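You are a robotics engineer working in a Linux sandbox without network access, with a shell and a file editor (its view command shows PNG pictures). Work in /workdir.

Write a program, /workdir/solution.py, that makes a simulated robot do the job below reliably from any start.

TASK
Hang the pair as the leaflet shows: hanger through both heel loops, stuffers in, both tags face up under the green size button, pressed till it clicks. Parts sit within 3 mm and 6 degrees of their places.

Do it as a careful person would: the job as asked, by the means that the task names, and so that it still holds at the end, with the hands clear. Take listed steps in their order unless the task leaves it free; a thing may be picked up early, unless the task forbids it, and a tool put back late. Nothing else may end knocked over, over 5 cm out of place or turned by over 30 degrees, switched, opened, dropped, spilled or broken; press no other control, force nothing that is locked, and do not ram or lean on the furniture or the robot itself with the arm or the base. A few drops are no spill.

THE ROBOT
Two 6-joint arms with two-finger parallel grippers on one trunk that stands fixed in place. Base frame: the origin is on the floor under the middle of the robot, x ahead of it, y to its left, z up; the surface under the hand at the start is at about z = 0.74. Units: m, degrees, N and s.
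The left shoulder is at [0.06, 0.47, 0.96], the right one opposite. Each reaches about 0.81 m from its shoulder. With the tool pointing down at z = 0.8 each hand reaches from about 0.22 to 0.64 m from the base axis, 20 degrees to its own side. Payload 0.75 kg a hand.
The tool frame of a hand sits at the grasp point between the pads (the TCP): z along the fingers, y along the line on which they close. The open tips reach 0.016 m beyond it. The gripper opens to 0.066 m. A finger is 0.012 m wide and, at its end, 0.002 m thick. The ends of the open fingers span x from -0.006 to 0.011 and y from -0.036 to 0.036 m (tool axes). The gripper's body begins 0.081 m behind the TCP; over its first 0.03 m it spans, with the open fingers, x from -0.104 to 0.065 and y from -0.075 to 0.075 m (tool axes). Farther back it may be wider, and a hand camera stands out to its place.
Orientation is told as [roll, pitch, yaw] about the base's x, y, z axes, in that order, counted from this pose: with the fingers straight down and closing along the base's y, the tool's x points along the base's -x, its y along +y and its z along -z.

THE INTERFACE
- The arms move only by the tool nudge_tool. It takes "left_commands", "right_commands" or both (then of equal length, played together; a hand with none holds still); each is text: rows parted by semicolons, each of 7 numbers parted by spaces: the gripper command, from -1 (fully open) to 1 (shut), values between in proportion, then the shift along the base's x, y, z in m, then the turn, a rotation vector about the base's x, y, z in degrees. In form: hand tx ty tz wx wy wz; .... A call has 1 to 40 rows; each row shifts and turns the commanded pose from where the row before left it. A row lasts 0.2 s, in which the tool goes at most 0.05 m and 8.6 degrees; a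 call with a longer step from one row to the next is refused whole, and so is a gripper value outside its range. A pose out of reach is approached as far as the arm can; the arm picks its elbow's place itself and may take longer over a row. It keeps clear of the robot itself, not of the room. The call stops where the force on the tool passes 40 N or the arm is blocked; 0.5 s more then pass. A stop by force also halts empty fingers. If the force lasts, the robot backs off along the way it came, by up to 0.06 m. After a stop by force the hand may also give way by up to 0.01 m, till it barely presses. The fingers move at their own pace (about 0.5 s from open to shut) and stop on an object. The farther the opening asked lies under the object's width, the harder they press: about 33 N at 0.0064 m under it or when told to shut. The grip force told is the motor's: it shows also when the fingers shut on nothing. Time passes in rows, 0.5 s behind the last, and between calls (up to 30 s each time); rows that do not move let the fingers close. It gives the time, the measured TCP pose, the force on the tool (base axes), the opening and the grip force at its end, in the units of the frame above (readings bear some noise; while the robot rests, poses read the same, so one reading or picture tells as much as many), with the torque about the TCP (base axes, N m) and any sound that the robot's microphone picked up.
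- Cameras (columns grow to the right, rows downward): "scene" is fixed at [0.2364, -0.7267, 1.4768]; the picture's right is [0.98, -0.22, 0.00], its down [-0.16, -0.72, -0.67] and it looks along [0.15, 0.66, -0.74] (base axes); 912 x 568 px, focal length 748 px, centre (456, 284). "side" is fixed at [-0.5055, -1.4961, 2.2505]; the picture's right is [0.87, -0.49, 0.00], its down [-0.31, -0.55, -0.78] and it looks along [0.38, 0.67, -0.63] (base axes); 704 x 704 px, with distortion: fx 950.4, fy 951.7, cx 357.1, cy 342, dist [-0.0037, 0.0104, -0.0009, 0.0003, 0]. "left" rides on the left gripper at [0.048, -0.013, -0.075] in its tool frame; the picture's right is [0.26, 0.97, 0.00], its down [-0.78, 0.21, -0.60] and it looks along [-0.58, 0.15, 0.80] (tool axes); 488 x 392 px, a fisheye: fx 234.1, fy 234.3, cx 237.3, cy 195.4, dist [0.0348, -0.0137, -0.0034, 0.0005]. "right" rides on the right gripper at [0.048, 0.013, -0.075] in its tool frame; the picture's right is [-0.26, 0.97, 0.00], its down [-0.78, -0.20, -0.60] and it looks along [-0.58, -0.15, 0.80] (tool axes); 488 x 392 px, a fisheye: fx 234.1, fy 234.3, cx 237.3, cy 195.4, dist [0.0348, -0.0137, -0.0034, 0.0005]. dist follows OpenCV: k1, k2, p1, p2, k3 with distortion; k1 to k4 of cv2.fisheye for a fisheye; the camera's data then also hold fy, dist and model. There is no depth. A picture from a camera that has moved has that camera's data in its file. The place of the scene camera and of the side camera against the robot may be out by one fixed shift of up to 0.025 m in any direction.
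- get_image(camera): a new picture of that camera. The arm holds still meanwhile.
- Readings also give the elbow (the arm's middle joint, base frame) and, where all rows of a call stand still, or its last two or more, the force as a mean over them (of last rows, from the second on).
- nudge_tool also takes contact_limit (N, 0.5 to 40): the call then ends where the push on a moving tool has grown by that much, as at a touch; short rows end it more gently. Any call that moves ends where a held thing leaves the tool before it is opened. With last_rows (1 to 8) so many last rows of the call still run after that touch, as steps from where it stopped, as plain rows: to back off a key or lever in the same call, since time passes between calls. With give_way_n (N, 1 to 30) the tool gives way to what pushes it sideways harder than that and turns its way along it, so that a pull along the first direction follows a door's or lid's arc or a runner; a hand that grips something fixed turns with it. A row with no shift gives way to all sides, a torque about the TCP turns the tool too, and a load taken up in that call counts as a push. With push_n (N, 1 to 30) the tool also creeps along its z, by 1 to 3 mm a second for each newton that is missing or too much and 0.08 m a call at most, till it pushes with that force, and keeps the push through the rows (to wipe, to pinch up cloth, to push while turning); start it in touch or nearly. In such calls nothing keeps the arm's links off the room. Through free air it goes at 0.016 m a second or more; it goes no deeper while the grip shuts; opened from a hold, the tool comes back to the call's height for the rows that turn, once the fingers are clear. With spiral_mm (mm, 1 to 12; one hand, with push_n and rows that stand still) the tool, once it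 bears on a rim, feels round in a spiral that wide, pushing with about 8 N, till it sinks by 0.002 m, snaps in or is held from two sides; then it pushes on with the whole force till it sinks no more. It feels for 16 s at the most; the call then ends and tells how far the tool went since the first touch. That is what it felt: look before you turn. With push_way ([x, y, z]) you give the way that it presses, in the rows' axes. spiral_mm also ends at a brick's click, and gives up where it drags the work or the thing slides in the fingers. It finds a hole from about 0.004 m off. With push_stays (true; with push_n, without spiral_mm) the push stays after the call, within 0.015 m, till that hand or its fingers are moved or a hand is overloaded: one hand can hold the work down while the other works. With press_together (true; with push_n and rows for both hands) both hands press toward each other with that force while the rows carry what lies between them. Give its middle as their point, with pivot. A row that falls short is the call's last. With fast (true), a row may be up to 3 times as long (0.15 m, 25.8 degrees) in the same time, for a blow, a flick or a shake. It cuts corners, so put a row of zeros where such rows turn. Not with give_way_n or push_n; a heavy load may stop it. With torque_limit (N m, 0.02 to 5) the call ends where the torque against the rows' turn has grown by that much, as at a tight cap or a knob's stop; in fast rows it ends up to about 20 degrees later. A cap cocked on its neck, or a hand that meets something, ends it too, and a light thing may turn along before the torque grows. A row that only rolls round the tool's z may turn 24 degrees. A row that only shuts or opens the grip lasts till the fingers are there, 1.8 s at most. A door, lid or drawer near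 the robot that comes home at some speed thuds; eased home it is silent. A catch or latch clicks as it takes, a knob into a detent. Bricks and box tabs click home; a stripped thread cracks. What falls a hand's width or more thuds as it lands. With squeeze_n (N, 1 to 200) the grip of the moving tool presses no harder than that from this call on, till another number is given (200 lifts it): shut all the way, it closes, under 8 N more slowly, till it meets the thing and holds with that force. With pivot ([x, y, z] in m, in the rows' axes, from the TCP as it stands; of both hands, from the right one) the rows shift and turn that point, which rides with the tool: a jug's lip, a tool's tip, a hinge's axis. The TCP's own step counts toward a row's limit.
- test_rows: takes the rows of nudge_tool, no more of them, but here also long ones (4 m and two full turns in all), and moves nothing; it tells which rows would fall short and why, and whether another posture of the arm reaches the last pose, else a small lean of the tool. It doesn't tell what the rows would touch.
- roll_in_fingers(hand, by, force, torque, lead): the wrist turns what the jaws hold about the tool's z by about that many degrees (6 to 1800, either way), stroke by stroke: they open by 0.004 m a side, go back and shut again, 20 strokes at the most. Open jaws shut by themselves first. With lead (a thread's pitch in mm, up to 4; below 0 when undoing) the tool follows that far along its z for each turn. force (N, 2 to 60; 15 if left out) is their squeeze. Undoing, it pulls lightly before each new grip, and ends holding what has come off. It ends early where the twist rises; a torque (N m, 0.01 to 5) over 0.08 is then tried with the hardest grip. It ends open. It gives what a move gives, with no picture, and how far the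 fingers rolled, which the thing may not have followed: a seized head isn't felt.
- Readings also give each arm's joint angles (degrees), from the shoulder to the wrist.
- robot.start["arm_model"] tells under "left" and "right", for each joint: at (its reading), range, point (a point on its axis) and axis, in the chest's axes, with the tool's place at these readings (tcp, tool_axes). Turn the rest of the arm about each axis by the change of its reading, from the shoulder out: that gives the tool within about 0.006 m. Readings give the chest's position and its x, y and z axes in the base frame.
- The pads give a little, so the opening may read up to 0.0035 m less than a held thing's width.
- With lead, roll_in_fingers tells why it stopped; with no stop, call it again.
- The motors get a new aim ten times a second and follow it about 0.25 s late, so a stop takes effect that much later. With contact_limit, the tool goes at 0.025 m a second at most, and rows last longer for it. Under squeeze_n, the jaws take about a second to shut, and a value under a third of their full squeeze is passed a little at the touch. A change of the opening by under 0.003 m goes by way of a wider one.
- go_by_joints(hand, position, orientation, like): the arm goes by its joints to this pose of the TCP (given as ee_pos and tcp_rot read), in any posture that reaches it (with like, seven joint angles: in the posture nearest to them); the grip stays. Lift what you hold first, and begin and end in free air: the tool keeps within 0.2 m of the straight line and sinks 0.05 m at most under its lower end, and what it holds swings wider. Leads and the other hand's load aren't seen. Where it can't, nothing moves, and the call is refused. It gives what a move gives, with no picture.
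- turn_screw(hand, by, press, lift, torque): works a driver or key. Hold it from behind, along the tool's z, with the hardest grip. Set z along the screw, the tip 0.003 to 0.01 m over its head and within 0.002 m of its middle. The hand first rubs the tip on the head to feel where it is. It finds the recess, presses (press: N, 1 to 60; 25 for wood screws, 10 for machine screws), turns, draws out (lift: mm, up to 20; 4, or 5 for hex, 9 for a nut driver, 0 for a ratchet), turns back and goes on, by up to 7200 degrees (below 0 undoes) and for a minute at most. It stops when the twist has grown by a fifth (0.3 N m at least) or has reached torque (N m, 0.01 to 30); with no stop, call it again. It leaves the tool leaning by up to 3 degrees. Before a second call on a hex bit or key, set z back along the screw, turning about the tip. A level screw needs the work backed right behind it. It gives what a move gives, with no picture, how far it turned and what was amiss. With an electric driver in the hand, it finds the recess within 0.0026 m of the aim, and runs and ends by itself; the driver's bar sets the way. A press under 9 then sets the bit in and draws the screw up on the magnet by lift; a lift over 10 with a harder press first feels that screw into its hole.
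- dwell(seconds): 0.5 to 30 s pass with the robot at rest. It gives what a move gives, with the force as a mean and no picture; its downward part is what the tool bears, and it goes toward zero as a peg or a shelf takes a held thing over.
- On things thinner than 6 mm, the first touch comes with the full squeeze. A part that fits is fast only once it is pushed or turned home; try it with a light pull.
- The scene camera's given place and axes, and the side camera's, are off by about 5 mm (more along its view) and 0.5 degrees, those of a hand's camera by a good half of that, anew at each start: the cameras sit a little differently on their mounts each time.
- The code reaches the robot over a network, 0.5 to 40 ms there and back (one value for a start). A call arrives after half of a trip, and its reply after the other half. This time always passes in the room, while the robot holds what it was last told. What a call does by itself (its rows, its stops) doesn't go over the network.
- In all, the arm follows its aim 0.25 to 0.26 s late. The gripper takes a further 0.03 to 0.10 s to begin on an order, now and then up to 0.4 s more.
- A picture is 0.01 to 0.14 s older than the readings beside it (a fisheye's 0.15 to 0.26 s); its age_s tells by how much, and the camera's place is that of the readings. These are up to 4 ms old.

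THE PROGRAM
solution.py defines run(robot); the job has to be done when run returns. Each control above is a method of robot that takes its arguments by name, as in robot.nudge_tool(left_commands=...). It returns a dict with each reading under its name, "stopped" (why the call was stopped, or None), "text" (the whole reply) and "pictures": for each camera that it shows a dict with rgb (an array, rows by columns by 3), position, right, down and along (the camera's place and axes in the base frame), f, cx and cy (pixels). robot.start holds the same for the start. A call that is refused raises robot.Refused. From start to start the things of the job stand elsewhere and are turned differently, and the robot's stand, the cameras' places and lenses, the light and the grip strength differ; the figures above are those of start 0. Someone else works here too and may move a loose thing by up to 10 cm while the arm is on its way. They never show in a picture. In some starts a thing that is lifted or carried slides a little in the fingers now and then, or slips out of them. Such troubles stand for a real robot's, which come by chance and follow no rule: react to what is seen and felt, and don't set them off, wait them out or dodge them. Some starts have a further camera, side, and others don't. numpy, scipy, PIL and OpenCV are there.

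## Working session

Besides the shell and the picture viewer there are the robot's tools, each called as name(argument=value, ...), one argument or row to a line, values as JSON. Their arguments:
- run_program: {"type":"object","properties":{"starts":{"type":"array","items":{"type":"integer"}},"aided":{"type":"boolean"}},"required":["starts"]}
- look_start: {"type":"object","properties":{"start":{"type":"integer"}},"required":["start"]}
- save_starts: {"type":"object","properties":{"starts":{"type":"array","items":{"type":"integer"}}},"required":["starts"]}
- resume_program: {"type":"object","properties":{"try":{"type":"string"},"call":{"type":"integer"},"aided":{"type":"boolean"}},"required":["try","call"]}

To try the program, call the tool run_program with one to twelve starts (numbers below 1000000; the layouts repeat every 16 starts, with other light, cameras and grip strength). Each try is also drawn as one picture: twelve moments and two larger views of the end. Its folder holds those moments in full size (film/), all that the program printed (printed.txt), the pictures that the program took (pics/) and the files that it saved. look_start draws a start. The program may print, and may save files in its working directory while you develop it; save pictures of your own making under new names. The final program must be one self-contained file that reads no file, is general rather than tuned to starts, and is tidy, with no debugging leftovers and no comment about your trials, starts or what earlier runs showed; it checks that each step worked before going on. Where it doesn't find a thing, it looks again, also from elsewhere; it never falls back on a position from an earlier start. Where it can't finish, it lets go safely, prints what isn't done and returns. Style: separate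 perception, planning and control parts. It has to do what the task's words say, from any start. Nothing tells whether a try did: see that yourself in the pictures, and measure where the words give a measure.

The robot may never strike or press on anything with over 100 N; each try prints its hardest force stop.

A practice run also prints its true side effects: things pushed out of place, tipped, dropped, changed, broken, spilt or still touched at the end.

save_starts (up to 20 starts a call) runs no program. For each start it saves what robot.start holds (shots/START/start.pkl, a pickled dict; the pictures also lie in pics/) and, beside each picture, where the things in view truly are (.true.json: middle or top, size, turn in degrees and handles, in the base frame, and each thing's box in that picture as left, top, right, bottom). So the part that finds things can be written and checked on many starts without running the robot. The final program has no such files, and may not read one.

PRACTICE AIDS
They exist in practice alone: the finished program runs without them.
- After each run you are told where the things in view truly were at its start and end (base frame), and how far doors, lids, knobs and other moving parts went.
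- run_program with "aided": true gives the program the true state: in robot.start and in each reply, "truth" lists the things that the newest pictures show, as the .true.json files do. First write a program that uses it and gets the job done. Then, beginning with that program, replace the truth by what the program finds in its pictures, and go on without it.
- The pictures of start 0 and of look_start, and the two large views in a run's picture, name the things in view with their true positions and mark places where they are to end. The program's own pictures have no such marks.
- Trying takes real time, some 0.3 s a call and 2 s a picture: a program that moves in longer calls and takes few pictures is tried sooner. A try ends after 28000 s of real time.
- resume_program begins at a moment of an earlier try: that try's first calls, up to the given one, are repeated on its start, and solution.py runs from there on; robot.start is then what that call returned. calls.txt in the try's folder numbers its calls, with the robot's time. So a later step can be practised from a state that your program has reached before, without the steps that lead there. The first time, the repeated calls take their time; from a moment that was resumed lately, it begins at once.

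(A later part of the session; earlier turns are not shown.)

View /workdir/v/m.png

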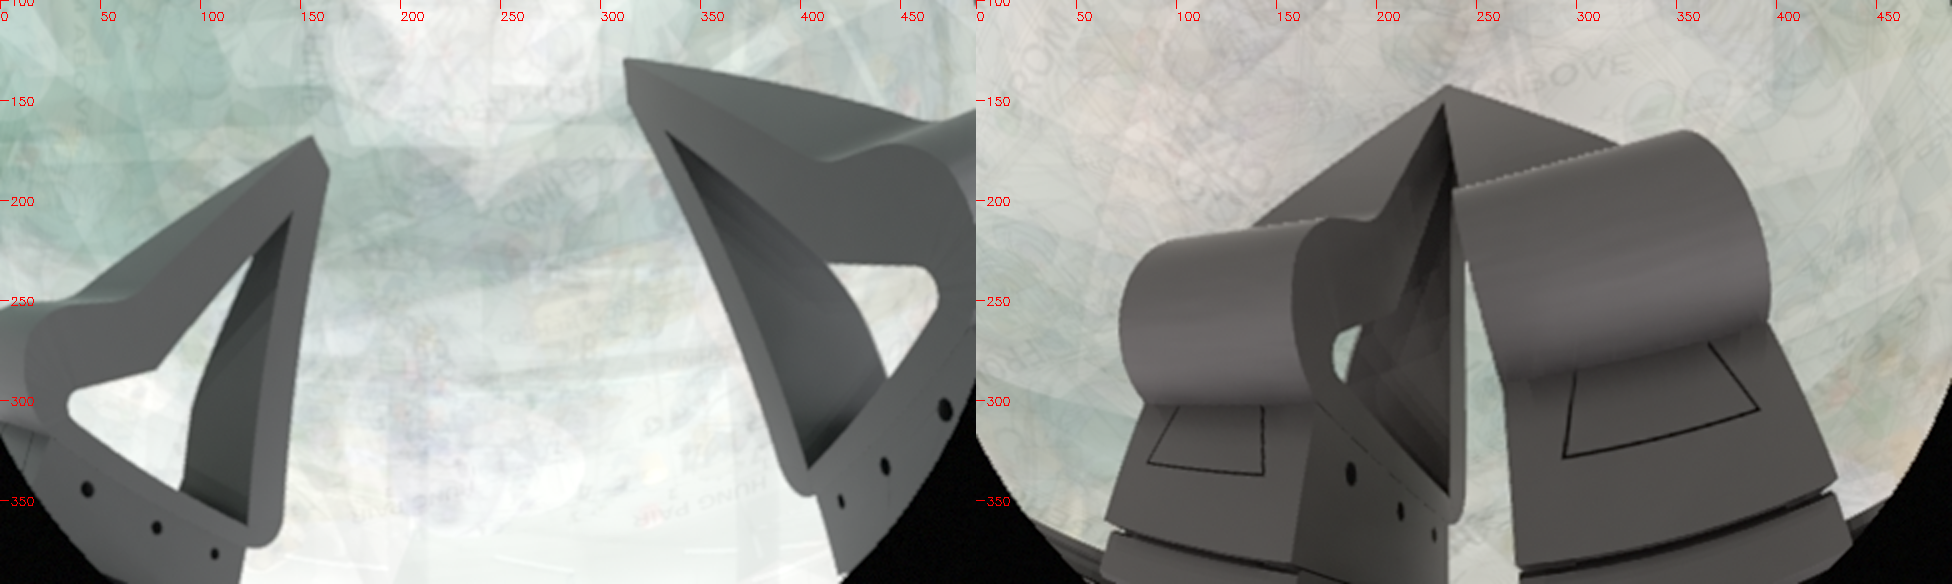

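View /workdir/v/m2.png

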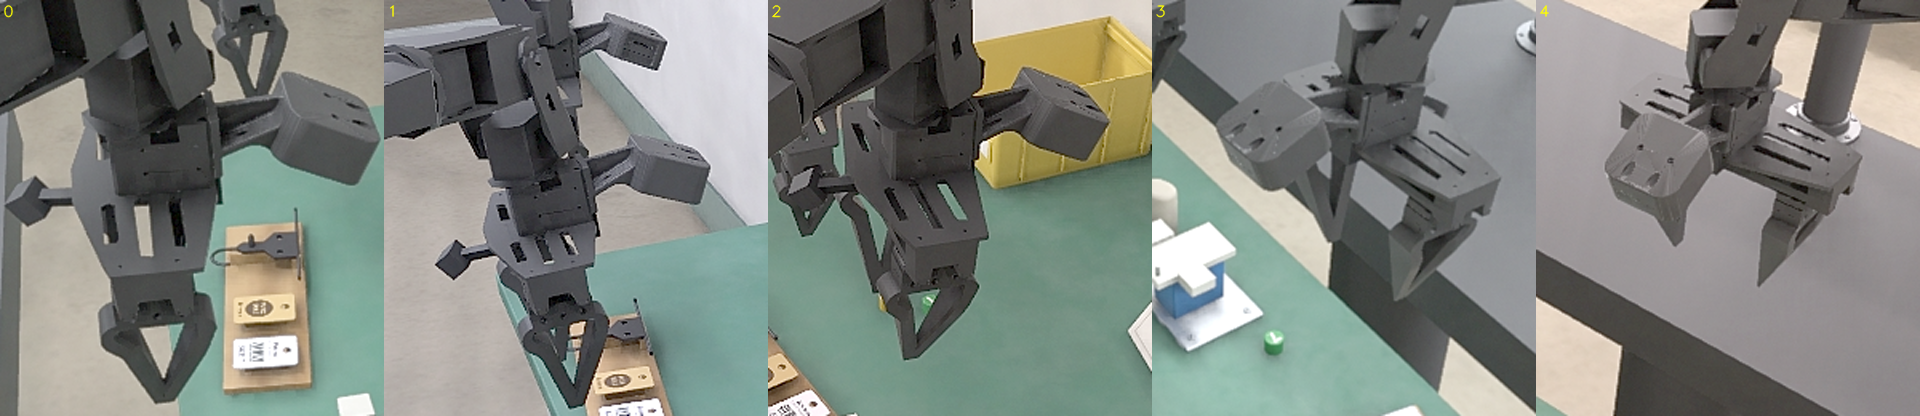

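```bash
cd /workdir && ls -la . src dev v runs | head -150
```

```text
.:
total 56
drwxr-xr-x 10 agent agent  4096 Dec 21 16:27 .
drwxr-xr-x 22 root  root   4096 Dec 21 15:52 ..
drwx------  3 agent agent  4096 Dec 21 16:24 .config
drwxr-xr-x  2 agent agent  4096 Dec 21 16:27 dev
drwxr-xr-x  2 agent agent  4096 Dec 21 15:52 pics
drwxr-xr-x  9 agent agent  4096 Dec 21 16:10 runs
drwxr-xr-x 18 agent agent  4096 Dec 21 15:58 shots
-rw-r--r--  1 agent agent 10574 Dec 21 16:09 solution.py
drwxr-xr-x  2 agent agent  4096 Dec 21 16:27 src
drwxr-xr-x  3 agent agent  4096 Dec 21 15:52 start0
drwxr-xr-x  2 agent agent  4096 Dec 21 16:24 v

dev:
total 48
drwxr-xr-x  2 agent agent 4096 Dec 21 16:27 .
drwxr-xr-x 10 agent agent 4096 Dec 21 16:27 ..
-rw-r--r--  1 agent agent  779 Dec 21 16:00 e1.py
-rw-r--r--  1 agent agent  855 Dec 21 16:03 e2.py
-rw-r--r--  1 agent agent 1426 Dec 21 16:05 e3.py
-rw-r--r--  1 agent agent 3386 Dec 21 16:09 e4.py
-rw-r--r--  1 agent agent 7188 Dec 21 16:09 exlib.py
-rw-r--r--  1 agent agent 3710 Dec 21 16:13 leaf.py
-rw-r--r--  1 agent agent  302 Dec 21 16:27 lib.py
-rw-r--r--  1 agent agent 1006 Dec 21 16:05 mont.py
-rw-r--r--  1 agent agent  931 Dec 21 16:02 t1.py

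runs:
total 36
drwxr-xr-x  9 agent agent 4096 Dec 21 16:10 .
drwxr-xr-x 10 agent agent 4096 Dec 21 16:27 ..
drwxr-xr-x  3 agent agent 4096 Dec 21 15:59 002_start5
drwxr-xr-x  4 agent agent 4096 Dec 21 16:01 003_start0
drwxr-xr-x  4 agent agent 4096 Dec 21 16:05 004_start0
drwxr-xr-x  4 agent agent 4096 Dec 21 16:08 005_start0
drwxr-xr-x  4 agent agent 4096 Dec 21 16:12 006_start1
drwxr-xr-x  4 agent agent 4096 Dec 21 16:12 006_start4
drwxr-xr-x  4 agent agent 4096 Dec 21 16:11 006_start6

src:
total 32
drwxr-xr-x  2 agent agent  4096 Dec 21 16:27 .
drwxr-xr-x 10 agent agent  4096 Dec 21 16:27 ..
-rw-r--r--  1 agent agent  3092 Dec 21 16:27 00_head.py
-rw-r--r--  1 agent agent  4572 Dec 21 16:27 20_mesh.py
-rw-r--r--  1 agent agent 10278 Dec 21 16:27 30_camera.py

v:
total 32592
drwxr-xr-x  2 agent agent    4096 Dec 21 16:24 .
drwxr-xr-x 10 agent agent    4096 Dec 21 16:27 ..
-rw-r--r--  1 agent agent   14963 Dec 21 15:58 layouts.txt
-rw-r--r--  1 agent agent 2536882 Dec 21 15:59 leaf2.png
-rw-r--r--  1 agent agent 8378635 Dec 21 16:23 leaf_big.png
-rw-r--r--  1 agent agent 9434780 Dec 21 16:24 leaf_rect.png
-rw-r--r--  1 agent agent 1012083 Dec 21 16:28 m.png
-rw-r--r--  1 agent agent 1074969 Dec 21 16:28 m2.png
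-rw-r--r--  1 agent agent 2908820 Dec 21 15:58 sc0.png
-rw-r--r--  1 agent agent 2696208 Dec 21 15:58 sc1.png
-rw-r--r--  1 agent agent 2681367 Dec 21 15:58 sc2.png
-rw-r--r--  1 agent agent 2604183 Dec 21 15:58 sc3.png
```

```bash
cd /workdir && cat src/00_head.py src/20_mesh.py src/30_camera.py
```

```text
"""Hang a pair of trainers on a studded hanger, as the leaflet shows.

The file has four parts: models (arm, parts), perception (edge fitting into one Gaussian
estimate of arms, cameras and things), planning (grasps, relays, paths) and control (moves,
visual servoing, the steps of the job).  Lengths are in metres and angles in radians, except
in the shapes of the parts (millimetres) and where a name or comment says degrees.
"""
import os

os.environ.setdefault("OMP_NUM_THREADS", "1")
os.environ.setdefault("OPENBLAS_NUM_THREADS", "1")

import itertools
import math
from dataclasses import dataclass, field

import cv2
import numpy as np
from scipy.spatial.transform import Rotation

MM = 0.001
DEG = math.pi / 180
TABLE_Z = 0.74
HANDS = ("left", "right")
UP = np.array([0.0, 0.0, 1.0])


# ======================================================================================
# Geometry
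# ======================================================================================

def rot(vector):
    """Rotation matrix of a rotation vector."""
    return cv2.Rodrigues(np.asarray(vector, float))[0]


def rotvec(matrix):
    return Rotation.from_matrix(matrix).as_rotvec()


def rot_x(a):
    c, s = math.cos(a), math.sin(a)
    return np.array([[1, 0, 0], [0, c, -s], [0, s, c]])


def rot_y(a):
    c, s = math.cos(a), math.sin(a)
    return np.array([[c, 0, s], [0, 1, 0], [-s, 0, c]])


def rot_z(a):
    c, s = math.cos(a), math.sin(a)
    return np.array([[c, -s, 0], [s, c, 0], [0, 0, 1]])


def frame(position=(0, 0, 0), rotation=None):
    pose = np.eye(4)
    pose[:3, 3] = position
    if rotation is not None:
        pose[:3, :3] = rotation
    return pose


def flat(x, y, z=0.0, yaw=0.0):
    """A level pose."""
    return frame((x, y, z), rot_z(yaw))


def inverse(pose):
    return frame(-pose[:3, :3].T @ pose[:3, 3], pose[:3, :3].T)


def apply(pose, points):
    return np.asarray(points) @ pose[:3, :3].T + pose[:3, 3]


def shifted(pose, shift):
    return frame(pose[:3, 3] + shift, pose[:3, :3])


def raised(pose, height):
    return shifted(pose, UP * height)


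def twisted(pose, twist):
    """The pose shifted by twist[:3] and turned about its own origin by twist[3:]."""
    return frame(pose[:3, 3] + twist[:3], rot(twist[3:]) @ pose[:3, :3])


def twist_between(start, end):
    return np.r_[end[:3, 3] - start[:3, 3], rotvec(end[:3, :3] @ start[:3, :3].T)]


def yaw_of(pose):
    return math.atan2(pose[1, 0], pose[0, 0])


def tilt_of(pose):
    return math.acos(min(1.0, max(-1.0, pose[2, 2])))


def wrap(angle, period=2 * math.pi):
    return (angle + period / 2) % period - period / 2


def unit(vectors):
    return vectors / (np.linalg.norm(vectors, axis=-1, keepdims=True) + 1e-12)


def skew(v):
    return np.array([[0, -v[2], v[1]], [v[2], 0, -v[0]], [-v[1], v[0], 0]])


def lever(offset):
    """Maps a twist about one point to the same motion told about a point `offset` away."""
    matrix = np.eye(6)
    matrix[:3, 3:] = -skew(offset)
    return matrix


def orthonormal(matrix):
    u, _, vt = np.linalg.svd(matrix)
    return u @ vt


# ======================================================================================
# Models: meshes
# ======================================================================================

# Colours of the materials; only the contrasts between them are used.
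PALETTE = {
    "table": (72, 122, 98), "white": (232, 230, 222), "metal": (196, 198, 204),
    "blue": (36, 72, 118), "black": (48, 47, 50), "wood": (178, 136, 92),
    "kraft": (226, 188, 122), "print": (112, 92, 78), "cloth": (150, 182, 212),
    "purple": (128, 98, 176), "lining": (66, 44, 108), "sole": (196, 190, 200),
    "pulp": (150, 140, 126), "green": (36, 108, 56), "yellow": (220, 186, 50),
    "red": (190, 46, 56), "steel": (146, 146, 142), "unknown": (0, 0, 0),
}
MATERIAL = {name: index for index, name in enumerate(PALETTE)}


class Mesh:
    """Triangles with materials, joined from lofts given in millimetres."""

    def __init__(self, lofts):
        starts = np.cumsum([0] + [len(v) for v, _, _ in lofts])
        self.vertices = np.vstack([v for v, _, _ in lofts]) * MM
        self.faces = np.vstack([f + s for (_, f, _), s in zip(lofts, starts)])
        self.materials = np.concatenate([m for _, _, m in lofts])
        a, b, c = self.vertices[self.faces].transpose(1, 0, 2)
        self.normals = unit(np.cross(b - a, c - a))
        self.offsets = np.sum(self.normals * a, axis=1)
        pairs = np.sort(self.faces[:, [0, 1, 1, 2, 2, 0]].reshape(-1, 2), axis=1)
        order = np.lexsort(pairs.T)
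        self.edges = pairs[order[::2]]
        self.edge_faces = order.reshape(-1, 2) // 3
        one, other = self.edge_faces.T
        crease = np.sum(self.normals[one] * self.normals[other], axis=1) < 0.5
        self.marked = crease | (self.materials[one] != self.materials[other])
        self.centre = (self.vertices.min(0) + self.vertices.max(0)) / 2
        self.radius = np.linalg.norm(self.vertices - self.centre, axis=1).max()


def loft(rings, material):
    """Closed surface through rings of points; material is one name, or one for each of
    first cap, bands and last cap (a name, or a list of names round the ring)."""
    rings = np.asarray(rings, float)
    count, size = rings.shape[:2]
    names = [material] * (count + 1) if isinstance(material, str) else material
    codes = [[MATERIAL[m] for m in ([n] * size if isinstance(n, str) else n)] for n in names]
    vertices = np.vstack([rings.reshape(-1, 3), rings[0].mean(0), rings[-1].mean(0)])
    here, ahead = np.arange(size), (np.arange(size) + 1) % size
    faces, materials = [np.c_[np.full(size, count * size), ahead, here]], [codes[0]]
    for k in range(count - 1):
        low, high = k * size, (k + 1) * size
        faces += [np.c_[low + here, low + ahead, high + ahead],
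                  np.c_[low + here, high + ahead, high + here]]
        materials += [codes[k + 1]] * 2
    last = (count - 1) * size
    faces = np.vstack(faces + [np.c_[np.full(size, count * size + 1), last + here, last + ahead]])
    if np.linalg.det(vertices[faces]).sum() < 0:
        faces = faces[:, ::-1]
    return vertices, faces, np.concatenate(materials + [codes[-1]])


def level(outline, z):
    outline = np.asarray(outline, float)
    return np.c_[outline, np.full(len(outline), z)]


def prism(outline, bottom, top, material):
    return loft([level(outline, bottom), level(outline, top)], material)


def box(x0, x1, y0, y1, bottom, top, material):
    return prism([(x0, y0), (x1, y0), (x1, y1), (x0, y1)], bottom, top, material)


def oval(x, y, half_x, half_y=None, power=2.0, size=16):
    angles = (np.arange(size) + 0.5) * 2 * math.pi / size
    round_ = np.c_[np.cos(angles), np.sin(angles)]
    shape = np.sign(round_) * np.abs(round_) ** (2 / power)
    outward = 2 / (1 + math.cos(math.pi / size))
    return shape * (half_x, half_y or half_x) * outward + (x, y)


def turned(x, y, profile, material, size=16):
    """Body of revolution from (radius, height) pairs."""
    return loft([level(oval(x, y, radius, size=size), z) for radius, z in profile], material)


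def tube(path, radius, material, across=UP, size=8):
    path = np.asarray(path, float)
    along = unit(np.gradient(path, axis=0))
    side = unit(np.cross(along, across))
    section = oval(0, 0, radius, size=size)
    rings = (path[:, None] + section[:, :1] * side[:, None]
             + section[:, 1:] * np.cross(along, side)[:, None])
    return loft(rings, material)


def mirrored(half):
    """A whole outline from its half on the side of positive y."""
    return list(half) + [(x, -y) for x, y in reversed(half)]


# ======================================================================================
# Perception: pictures and the edges of models in them
# ======================================================================================

def shade_features(rgb):
    """Log brightness (weighted down, as shading changes it) and two log colour ratios."""
    logs = np.log(np.asarray(rgb, np.float32) + 14)
    return logs @ np.float32([[0.13, 0.71, -0.41], [0.19, -0.71, -0.41], [0.07, 0.0, 0.82]])


PALETTE_FEATURES = shade_features(list(PALETTE.values()))


class Picture:
    """An image with its lens model; points are given in the camera's frame."""

    def __init__(self, data):
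        self.rgb = np.ascontiguousarray(data["rgb"])
        self.smooth = cv2.GaussianBlur(self.rgb.astype(np.float32), (0, 0), 0.6)
        self.features = shade_features(self.smooth)
        self.height, self.width = self.rgb.shape[:2]
        self.focal = np.array([data["f"], data.get("fy", data["f"])])
        self.centre = np.array([data["cx"], data["cy"]])
        self.fisheye = data.get("model") == "fisheye"
        self.dist = np.array(data.get("dist", np.zeros(5)), float)
        axes = np.array([data["right"], data["down"], data["along"]], float).T
        self.told_pose = frame(data["position"], orthonormal(axes))

    def _bend(self, angle):
        k, square = self.dist, angle * angle
        return 1 + square * (k[0] + square * (k[1] + square * (k[2] + square * k[3])))

    def _distort(self, plane):
        (x, y), k = plane.T, self.dist
        square = x * x + y * y
        gain = 1 + square * (k[0] + square * (k[1] + square * k[4]))
        return np.c_[x * gain + 2 * k[2] * x * y + k[3] * (square + 2 * x * x),
                     y * gain + k[2] * (square + 2 * y * y) + 2 * k[3] * x * y]

    def project(self, points):
        if self.fisheye:
            radius = np.hypot(points[:, 0], points[:, 1]) + 1e-12
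            angle = np.minimum(np.arctan2(radius, points[:, 2]), 1.5)
            plane = points[:, :2] * (angle * self._bend(angle) / radius)[:, None]
        else:
            plane = points[:, :2] / np.maximum(points[:, 2:], 1e-3)
            plane = self._distort(np.clip(plane, -1.5, 1.5))
        return plane * self.focal + self.centre

    def rays(self, pixels):
        bent = (np.asarray(pixels, float) - self.centre) / self.focal
        if self.fisheye:
            radius = np.hypot(bent[:, 0], bent[:, 1]) + 1e-12
            angle = radius
            for _ in range(4):
                angle = radius / self._bend(angle)
            return np.c_[bent * (np.sin(angle) / radius)[:, None], np.cos(angle)]
        plane = bent
        for _ in range(3):
            plane = plane + bent - self._distort(plane)
        return unit(np.c_[plane, np.ones(len(plane))])

    def shows(self, pixels, margin=4):
        inside = np.all((pixels > margin) & (pixels < (self.width - margin, self.height - margin)), 1)
        if self.fisheye:
            inside &= np.linalg.norm(pixels - self.centre, axis=1) < 1.03 * self.focal[0] - margin
        return inside

    def colours(self, pixels):
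        """Colours at a 2-D array of pixel places."""
        return cv2.remap(self.smooth, np.float32(pixels), None, cv2.INTER_LINEAR,
                         borderMode=cv2.BORDER_REPLICATE)


def cast(rays, bodies, ground):
    """Depth and material that rays from the camera meet.  Bodies are (mesh, pose) in the
    camera's frame, ground is the pose of the table's plane."""
    slope = rays @ ground[:3, 2]
    depth = np.where(slope < -0.05, (ground[:3, 3] @ ground[:3, 2]) / np.minimum(slope, -0.05), 9.0)
    material = np.where(depth < 9.0, MATERIAL["table"], MATERIAL["unknown"])
    for mesh, pose in bodies:
        centre = apply(pose, mesh.centre)
        near = np.flatnonzero(centre @ centre - np.maximum(rays @ centre, 0) ** 2 < mesh.radius ** 2)
        eye = inverse(pose)[:3, 3]
        heights = mesh.normals @ eye - mesh.offsets
        front = np.flatnonzero(heights > 1e-7)
        if not len(near) or not len(front):
            continue
        corners = (mesh.vertices - eye)[mesh.faces[front]]
        walls = np.float32(unit(np.cross(np.roll(corners, -1, axis=1), corners)).transpose(1, 2, 0))
        for chunk in np.array_split(near, 1 + len(near) * len(front) // 60000):
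            local = np.float32(rays[chunk] @ pose[:3, :3])
            inside = np.minimum(np.minimum(local @ walls[0], local @ walls[1]), local @ walls[2])
            ray, face = np.divmod(np.flatnonzero(inside > -1e-7), len(front))
            face = front[face]
            reach = heights[face] / np.maximum(-np.sum(local[ray] * mesh.normals[face], 1), 1e-9)
            order = np.argsort(-reach)
            ray, face, reach = chunk[ray[order]], face[order], reach[order]
            closer = reach < depth[ray]
            depth[ray[closer]] = reach[closer]
            material[ray[closer]] = mesh.materials[face[closer]]
    return depth, material


class Outline:
    """Points along the edges of one body that should show as a change of material."""

    def __init__(self, picture, body, bodies, ground, spacing=3.0, most=260):
        mesh, pose = body
        front = mesh.normals @ inverse(pose)[:3, 3] > mesh.offsets
        one, other = front[mesh.edge_faces.T]
        edges = mesh.edges[(one != other) | (mesh.marked & one)]
        ends = apply(pose, mesh.vertices)[edges]
        lengths = np.linalg.norm(np.diff(unit(ends), axis=1)[:, 0], axis=1) * picture.focal[0]
        run = np.cumsum(lengths)
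        marks = np.arange(0.3, run[-1], max(spacing, run[-1] / (5 * most)))
        index = np.searchsorted(run, marks)
        share = (1 - (run[index] - marks) / lengths[index])[:, None]
        points = ends[index, 0] * (1 - share) + ends[index, 1] * share
        pixels = picture.project(points)
        keep = np.flatnonzero(picture.shows(pixels))
        along = unit(ends[index, 1] - ends[index, 0])
        normals = unit(picture.project(points + 1e-4 * along) - pixels) @ [[0, 1], [-1, 0]]
        depth, _ = cast(unit(points[keep]), bodies, ground)
        keep = keep[depth > np.linalg.norm(points[keep], axis=1) - 0.7 * MM]
        sides = np.vstack([pixels[keep] - 1.3 * normals[keep], pixels[keep] + 1.3 * normals[keep]])
        pairs = cast(picture.rays(sides), bodies, ground)[1].reshape(2, -1).T
        useful = np.flatnonzero((pairs[:, 0] != pairs[:, 1]) & np.all(pairs != MATERIAL["unknown"], 1))
        if len(useful) > most:
            useful = useful[np.linspace(0, len(useful) - 1, most).astype(int)]
        keep = keep[useful]
        self.picture, self.pairs = picture, pairs[useful]
        self.edges, self.share = edges[index[keep]], share[keep]
        self.points = apply(inverse(pose), points[keep])
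        self.pixels, self.normals = pixels[keep], normals[keep]
        self.offsets = self.strengths = None

    def __len__(self):
        return len(self.points)

    def scan(self, reach):
        """Finds, across each edge, how well every place matches the expected contrast."""
        steps = np.arange(-reach - 2, reach + 3)
        lines = self.pixels[:, None] + steps[:, None] * self.normals[:, None]
        along = 0.8 * (self.normals @ [[0, 1], [-1, 0]])[:, None]
        colours = (self.picture.colours(lines - along) + self.picture.colours(lines + along)) / 2
        features = shade_features(colours)
        change = features[:, 2:] - features[:, :-2]
        expected = PALETTE_FEATURES[self.pairs[:, 1]] - PALETTE_FEATURES[self.pairs[:, 0]]
        size = np.linalg.norm(expected, axis=1)[:, None]
        match = np.maximum(np.sum(change * unit(expected)[:, None], axis=2), 0)
        agreement = match / (np.linalg.norm(change, axis=2) + 1e-6)
        quality = (agreement ** 2 * np.tanh(match / (0.03 + 0.25 * size)))[:, 1:-1]
        slope = np.linalg.norm(colours[:, 2:] - colours[:, :-2], axis=2)
        before, peak, after = slope[:, :-2], slope[:, 1:-1], slope[:, 2:]
        crest = (peak >= before) & (peak > after)
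        self.offsets = steps[2:-2] + np.where(
            crest, 0.5 * (after - before) / np.maximum(2 * peak - before - after, 1e-6), 0)
        self.strengths = quality * crest
        return self

    def moved(self, pose):
        """How far each point has gone across its edge with the body at this pose."""
        return np.sum((self.picture.project(apply(pose, self.points)) - self.pixels) * self.normals, 1)

    def matches(self, pose, width):
        """Misfit in pixels of each point to its likeliest edge, and the weight of that."""
        gaps = self.offsets - self.moved(pose)[:, None]
        weights = self.strengths * np.exp(-0.5 * (gaps / width) ** 2)
        best = np.argmax(weights, axis=1)[:, None]
        return np.take_along_axis(gaps, best, 1)[:, 0], np.take_along_axis(weights, best, 1)[:, 0]

    def gradient(self, pose):
        """Pixels across each edge for a twist of the body about the camera's centre."""
        points = apply(pose, self.points)
        base = self.picture.project(points)
        across = np.array([np.sum((self.picture.project(points + 1e-5 * axis) - base) * self.normals, 1)
                           for axis in np.eye(3)]).T / 1e-5
        return np.c_[across, np.cross(points, across)]

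    def shift_scores(self, reach):
        """Summed edge match of the outline for every shift in the picture up to reach."""
        grid = np.arange(-reach, reach + 1, dtype=np.float32)
        u, v = np.meshgrid(grid, grid)
        total = np.zeros_like(u)
        stride = max(1, len(self) // 130)
        for pixel, normal, pair in zip(self.pixels[::stride], self.normals[::stride], self.pairs[::stride]):
            size = (2 * reach + 1, 2 * reach + 1)
            a, b = (cv2.getRectSubPix(self.picture.features, size, tuple(map(float, pixel + s * normal)))
                    for s in (-1.5, 1.5))
            expected = PALETTE_FEATURES[pair[1]] - PALETTE_FEATURES[pair[0]]
            change = b - a
            match = np.maximum(change @ unit(expected), 0)
            agreement = match * match / (np.einsum("ijk,ijk->ij", change, change) + 1e-9)
            total += agreement * np.tanh(match / (0.04 + 0.3 * np.linalg.norm(expected))) * stride
        return total
```

```bash
cd /workdir && cat dev/exlib.py dev/mont.py dev/lib.py; cat v/layouts.txt | head -40
```

```text
import numpy as np, pickle, os, time, math, cv2
from scipy.spatial.transform import Rotation as Rot
R0=np.diag([-1.,1.,-1.])
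def rpy2R(rpy): return Rot.from_euler('xyz',rpy,degrees=True).as_matrix()@R0
def R2rpy(R): return Rot.from_matrix(R@R0).as_euler('xyz',degrees=True)
def Rz(a): c,s=math.cos(math.radians(a)),math.sin(math.radians(a)); return np.array([[c,-s,0],[s,c,0],[0,0,1.]])
def Ry(a): c,s=math.cos(math.radians(a)),math.sin(math.radians(a)); return np.array([[c,0,s],[0,1,0],[-s,0,c]])
def Rx(a): c,s=math.cos(math.radians(a)),math.sin(math.radians(a)); return np.array([[1,0,0],[0,c,-s],[0,s,c]])
def orth(M):
    u,_,v=np.linalg.svd(M); return u@v
CAM={'left':(np.array([0.048,-0.013,-0.075]),orth(np.array([[0.26,0.97,0],[-0.78,0.21,-0.60],[-0.58,0.15,0.80]]).T)),
     'right':(np.array([0.048,0.013,-0.075]),orth(np.array([[-0.26,0.97,0],[-0.78,-0.20,-0.60],[-0.58,-0.15,0.80]]).T))}
SG={'left':-1,'right':1}
LT=0.1997
def shoulder(h): return np.array([0.06,-0.47*SG[h],0.96])
def fk(h,q):
    s=SG[h]; A=Rz(s*q[0])@Ry(q[1]); B=A@Ry(q[2]); R=B@Rz(s*q[3])@Ry(q[4])@Rz(s*q[5])
    return shoulder(h)+A@[0.06,0,0.3]+B[:,2]*0.3+R[:,2]*LT,R
def ik(h,p,R,maxr=0.597):
    s=SG[h]; W=p-LT*R[:,2]-shoulder(h); d=np.linalg.norm(W); L1=math.hypot(.06,.3); L2=.3
    if d>maxr or d<0.12: return None
    psi=math.degrees(math.atan2(W[1],W[0])); r=math.hypot(W[0],W[1])
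    bend=math.degrees(math.acos((d*d-L1*L1-L2*L2)/(2*L1*L2)))
    up=math.degrees(math.atan2(r,W[2])-math.acos((d*d+L1*L1-L2*L2)/(2*L1*d)))
    off=math.degrees(math.atan2(.06,.3)); j2=up-off; j4=bend+off
    M=(Rz(psi)@Ry(j2+j4)).T@R
    b=math.degrees(math.acos(np.clip(M[2,2],-1,1))); a=math.degrees(math.atan2(M[1,2],M[0,2])); c=math.degrees(math.atan2(M[2,1],-M[2,0]))
    q=np.array([s*psi,j2,j4,s*a,b,s*c])
    if not(-100<j2<66 and j4<170 and abs(a)<110 and 12<b<122 and abs(c)<171): return None
    return q
def q6(j): return np.array([j[0],j[1],j[3],j[4],j[5],j[6]])
def project(c,P):
    P=np.atleast_2d(P); X=(P-np.array(c['position']))@np.array([c['right'],c['down'],c['along']]).T
    m=c.get('model')
    if m=='fisheye':
        r=np.hypot(X[:,0],X[:,1])+1e-12; t=np.arctan2(r,X[:,2]); k=c['dist']; td=t*(1+k[0]*t**2+k[1]*t**4+k[2]*t**6+k[3]*t**8)
        x=X[:,0]/r*td; y=X[:,1]/r*td
    else:
        x=X[:,0]/X[:,2]; y=X[:,1]/X[:,2]
        if m=='radial':
            k=c['dist']; r2=x*x+y*y; g=1+k[0]*r2+k[1]*r2*r2+k[4]*r2**3
            x,y=x*g+2*k[2]*x*y+k[3]*(r2+2*x*x),y*g+k[2]*(r2+2*y*y)+2*k[3]*x*y
    return np.c_[c['f']*x+c['cx'],c.get('fy',c['f'])*y+c['cy']]
def rays(c,uv):
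    uv=np.atleast_2d(uv).astype(float); x=(uv[:,0]-c['cx'])/c['f']; y=(uv[:,1]-c['cy'])/c.get('fy',c['f'])
    if c.get('model')=='fisheye':
        td=np.hypot(x,y)+1e-12; t=td.copy(); k=c['dist']
        for _ in range(8): t=td/(1+k[0]*t**2+k[1]*t**4+k[2]*t**6+k[3]*t**8)
        d=np.c_[x/td*np.sin(t),y/td*np.sin(t),np.cos(t)]
    else:
        d=np.c_[x,y,np.ones(len(x))]; d/=np.linalg.norm(d,axis=1)[:,None]
    return d@np.array([c['right'],c['down'],c['along']])
def onplane(c,uv,z):
    d=rays(c,uv); o=np.array(c['position']); return o+d*((z-o[2])/d[:,2])[:,None]
class Ex:
    def __init__(s,robot):
        s.r=robot; s.last=robot.start; s.log=[]
        s.cmd={h:[np.array(robot.start[h+'_ee_pos']),rpy2R(robot.start[h+'_tcp_rot'])] for h in('left','right')}
        s.grip={'left':-1,'right':-1}
        s.rec('start',robot.start)
    def rec(s,tag,rep,**kw):
        d={k:v for k,v in rep.items()}
        d['tag']=tag; d['cmd']={h:[s.cmd[h][0].copy(),s.cmd[h][1].copy()] for h in s.cmd}; d.update(kw)
        s.log.append(d)
    def save(s): pickle.dump(s.log,open('log.pkl','wb'))
    def pose(s,h): return np.array(s.last[h+'_ee_pos']),rpy2R(s.last[h+'_tcp_rot'])
    def path(s,h,poses,still=0,tag='move',**kw):
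        rows=[]; p0,Ra=s.cmd[h]
        for p,R in poses:
            rows.append('%.3f '%s.grip[h]+' '.join('%.6f'%v for v in np.r_[p-p0,Rot.from_matrix(R@Ra.T).as_rotvec(degrees=True)])); p0,Ra=p,R
        rows+=['%.3f 0 0 0 0 0 0'%s.grip[h]]*still
        for i in range(0,len(rows),40):
            s.last=s.r.nudge_tool(**{h+'_commands':'; '.join(rows[i:i+40])},**kw)
        s.cmd[h]=[p0,Ra]
        s.rec(tag,s.last,hand=h)
        q,Q=s.pose(h)
        print(tag,h,'t=%.1f'%s.last['clock'],'to',np.round(p0,4),'err mm',np.round((q-p0)*1e3,1),'deg',np.round(Rot.from_matrix(Q@Ra.T).as_rotvec(degrees=True),1),'F',s.last[h+'_contact_force'],'gap',s.last[h+'_finger_gap'],s.last['stopped'] or '')
        return s.last
    def move(s,h,p,R=None,grip=None,step=0.03,astep=8,**kw):
        p0,Ra=s.cmd[h]
        if R is None: R=Ra
        if grip is not None: s.grip[h]=grip
        d=np.array(p)-p0; w=Rot.from_matrix(R@Ra.T).as_rotvec(degrees=True)
        n=int(max(1,math.ceil(np.linalg.norm(d)/step),math.ceil(np.linalg.norm(w)/astep)))
        return s.path(h,[(p0+d*k/n,Rot.from_rotvec(w*k/n,degrees=True).as_matrix()@Ra) for k in range(1,n+1)],**kw)
    def jposes(s,h,qa,qb):
        for n in range(1,200):
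            P=[fk(h,qa+(qb-qa)*k/n) for k in range(n+1)]
            if all(np.linalg.norm(a[0]-b[0])<0.035 and Rot.from_matrix(a[1]@b[1].T).magnitude()<0.135 for a,b in zip(P,P[1:])): return P[1:]
    def jmove(s,h,p,R,lift=None,back=None,**kw):
        pts=[s.cmd[h]]
        if lift:
            for pp,RR in (s.cmd[h],(p,R)):
                u=pp.copy(); u[2]=max(u[2],lift)
                d=shoulder(h)-u; d[2]=0; d/=np.linalg.norm(d)
                for k in range(30):
                    if ik(h,u,RR) is not None: break
                    u=u+d*0.005
                if ik(h,u,RR) is not None: pts.append((u,RR))
        pts.append((p,R))
        Q=[ik(h,a,b,0.605) for a,b in pts]; poses=[]
        for a,b in zip(Q,Q[1:]): poses+=s.jposes(h,a,b)
        return s.path(h,poses,**kw)
    def pic(s,cam,tag='pic'):
        r=s.r.get_image(camera=cam); 
        d=dict(s.last); d.update(r); s.rec(tag,d,cam=cam); return r
    def view(s,h,target,dist,dirv,off=(0,-0.2),zmin=0.77,ok=None):
        """pose with camera at target - dist*dirv"""
        c,Rc=CAM[h]; v=Rc@np.array([off[0],off[1],1.]); v/=np.linalg.norm(v)
        dirv=np.array(dirv,float); dirv/=np.linalg.norm(dirv)
        B=Rot.align_vectors([dirv],[v])[0].as_matrix(); best=None; qc=ik(h,*s.cmd[h],0.605)
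        for a in range(0,360,10):
            R=Rot.from_rotvec(dirv*a,degrees=True).as_matrix()@B
            p=np.array(target)-dirv*dist-R@c
            q=ik(h,p,R)
            if q is None: continue
            w=.04 if s.grip[h]<0 else .008
            pts=p+np.array([[0,w,.016],[0,-w,.016],[-.104,.04,-.081],[-.104,-.04,-.081],[.065,.03,-.075],[.065,-.03,-.075],[0,.075,-.081],[0,-.075,-.081]])@R.T
            if pts[:,2].min()<zmin or (ok and not ok(pts)): continue
            cost=100*(1+R[2,2])+0.2*np.abs(q-qc).sum()
            if best is None or cost<best[0]: best=(cost,p,R)
        return best
    def look(s,h,target,dist,dirv,tag='look',lift=None,**kw):
        b=s.view(h,target,dist,dirv,**kw)
        if b is None: print('no view',tag,h,target,dirv); return None
        s.jmove(h,b[1],b[2],lift=lift,still=1,tag=tag+'_m')
        return s.pic(h,tag)
import sys,pickle,cv2,numpy as np
def pics(run,tag=None):
    L=pickle.load(open(f'runs/{run}/log.pkl','rb'))
    return [(d,d['pictures'][d['cam']]) for d in L if 'cam' in d and (tag is None or d['tag'].startswith(tag))]
def montage(ims,cols,name,scale=1.0,labels=None,bgr=False):
    ims=[cv2.resize(i,None,fx=scale,fy=scale,interpolation=cv2.INTER_CUBIC) if scale!=1 else i.copy() for i in ims]
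    H=max(i.shape[0] for i in ims); W=max(i.shape[1] for i in ims); rows=-(-len(ims)//cols)
    M=np.zeros((rows*H,cols*W,3),np.uint8)
    for k,i in enumerate(ims):
        if i.ndim==2: i=np.dstack([i]*3)
        M[k//cols*H:k//cols*H+i.shape[0],k%cols*W:k%cols*W+i.shape[1]]=i
        cv2.putText(M,str(labels[k] if labels else k),(k%cols*W+3,k//cols*H+16),0,0.5,(255,255,0),1,cv2.LINE_AA)
    cv2.imwrite(name,M if bgr else M[...,::-1])
if __name__=='__main__':
    P=pics(sys.argv[1],sys.argv[2]); montage([p['rgb'] for d,p in P],int(sys.argv[3]),'v/m.png',float(sys.argv[4]) if len(sys.argv)>4 else 1)
import sys,glob,os
ROOT='/workdir'
def load(upto='99'):
    g={'__name__':'sol'}
    import types; m=types.ModuleType('sol'); sys.modules['sol']=m
    for f in sorted(glob.glob(ROOT+'/src/*.py')):
        if os.path.basename(f)[:2]<=upto: exec(compile(open(f).read(),f,'exec'),m.__dict__)
    return m
== 0 ['scene', 'right', 'left', 'side'] [0.3343, 0.1179, 0.985] [0.2686, -0.1099, 1.0719] [-0.0, -0.0002, 0.9601] [ 0.2364 -0.7267  1.4768] 747.7 None 234.1 (392, 488, 3)
    barcode tag [0.285, 0.152, 0.763] [0.04, 0.058, 0.001] -97.0
    green size button [0.201, 0.334, 0.748] [0.019, 0.019, 0.016] -103.0
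    kraft tag [0.294, 0.216, 0.763] [0.04, 0.058, 0.001] -97.0
    leaflet [0.714, -0.053, 0.873] [0.42, 0.193, 0.265] -82.0
    light blue trainer [0.358, -0.362, 0.782] [0.072, 0.181, 0.083] 13.0
    light blue trainer [0.47, 0.087, 0.782] [0.072, 0.181, 0.083] 1.0
    pulp stuffer [0.251, -0.248, 0.772] [0.031, 0.04, 0.064] -116.0
    pulp stuffer [0.355, -0.174, 0.772] [0.031, 0.04, 0.064] 108.0
    red size button [0.46, 0.28, 0.748] [0.019, 0.019, 0.016] -90.0
    studded hanger [0.297, 0.316, 0.771] [0.124, 0.092, 0.019] -97.0
    tag rest [0.298, 0.251, 0.751] [0.26, 0.08, 0.022] -97.0
    yellow size button [0.42, 0.22, 0.748] [0.019, 0.019, 0.016] -90.0
== 1 ['scene', 'right', 'left', 'side'] [0.3221, 0.1476, 1.013] [0.3571, -0.2176, 1.0119] [-0.0002, 0.0001, 0.96] [ 0.8109 -0.4521  1.6256] 578.1 None 234.1 (392, 488, 3)
    barcode tag [0.388, 0.132, 0.763] [0.04, 0.058, 0.001] -81.0
    green size button [0.263, 0.268, 0.748] [0.019, 0.019, 0.016] 163.0
    kraft tag [0.377, 0.196, 0.763] [0.04, 0.058, 0.001] -81.0
    leaflet [0.721, 0.06, 0.873] [0.42, 0.193, 0.265] -74.0
    light blue trainer [0.401, -0.258, 0.782] [0.072, 0.181, 0.083] -164.0
    light blue trainer [0.434, -0.474, 0.782] [0.072, 0.181, 0.083] -94.0
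    pulp stuffer [0.261, -0.169, 0.772] [0.031, 0.04, 0.064] 27.0
    pulp stuffer [0.601, -0.306, 0.772] [0.031, 0.04, 0.064] 46.0
    red size button [0.51, 0.28, 0.748] [0.019, 0.019, 0.016] -90.0
    studded hanger [0.352, 0.294, 0.771] [0.124, 0.092, 0.019] -81.0
    tag rest [0.372, 0.231, 0.751] [0.26, 0.08, 0.022] -81.0
    yellow size button [0.47, 0.22, 0.748] [0.019, 0.019, 0.016] -90.0
== 2 ['scene', 'right', 'left', 'side'] [0.381, 0.1729, 0.9857] [0.3314, -0.1224, 0.9851] [-0.0, 0.0001, 0.9601] [ 0.2329 -0.8178  1.4035] 752.8 None 234.1 (392, 488, 3)
    barcode tag [0.422, 0.14, 0.763] [0.04, 0.058, 0.001] -97.0
    green size button [0.499, 0.032, 0.748] [0.019, 0.019, 0.016] 81.0
    kraft tag [0.43, 0.204, 0.763] [0.04, 0.058, 0.001] -97.0
    light blue trainer [0.566, -0.257, 0.782] [0.072, 0.181, 0.083] -44.0
    light blue trainer [0.657, -0.428, 0.782] [0.072, 0.181, 0.083] 103.0
    pulp stuffer [0.424, -0.307, 0.772] [0.031, 0.04, 0.064] 38.0
    pulp stuffer [0.429, 0.046, 0.772] [0.031, 0.04, 0.064] 36.0
    red size button [0.66, 0.23, 0.748] [0.019, 0.019, 0.016] -90.0
    studded hanger [0.434, 0.305, 0.771] [0.124, 0.092, 0.019] -97.0
    tag rest [0.435, 0.239, 0.751] [0.26, 0.08, 0.022] -97.0
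    yellow size button [0.62, 0.17, 0.748] [0.019, 0.019, 0.016] -90.0
== 3 ['scene', 'right', 'left', 'side'] [0.3535, 0.0181, 0.9826] [0.346, -0.2837, 1.0977] [0.0, -0.0001, 0.9599] [ 0.1729 -0.7824  1.5359] 668.7 None 234.1 (392, 488, 3)
    barcode tag [0.323, -0.032, 0.763] [0.04, 0.058, 0.001] -76.0
```

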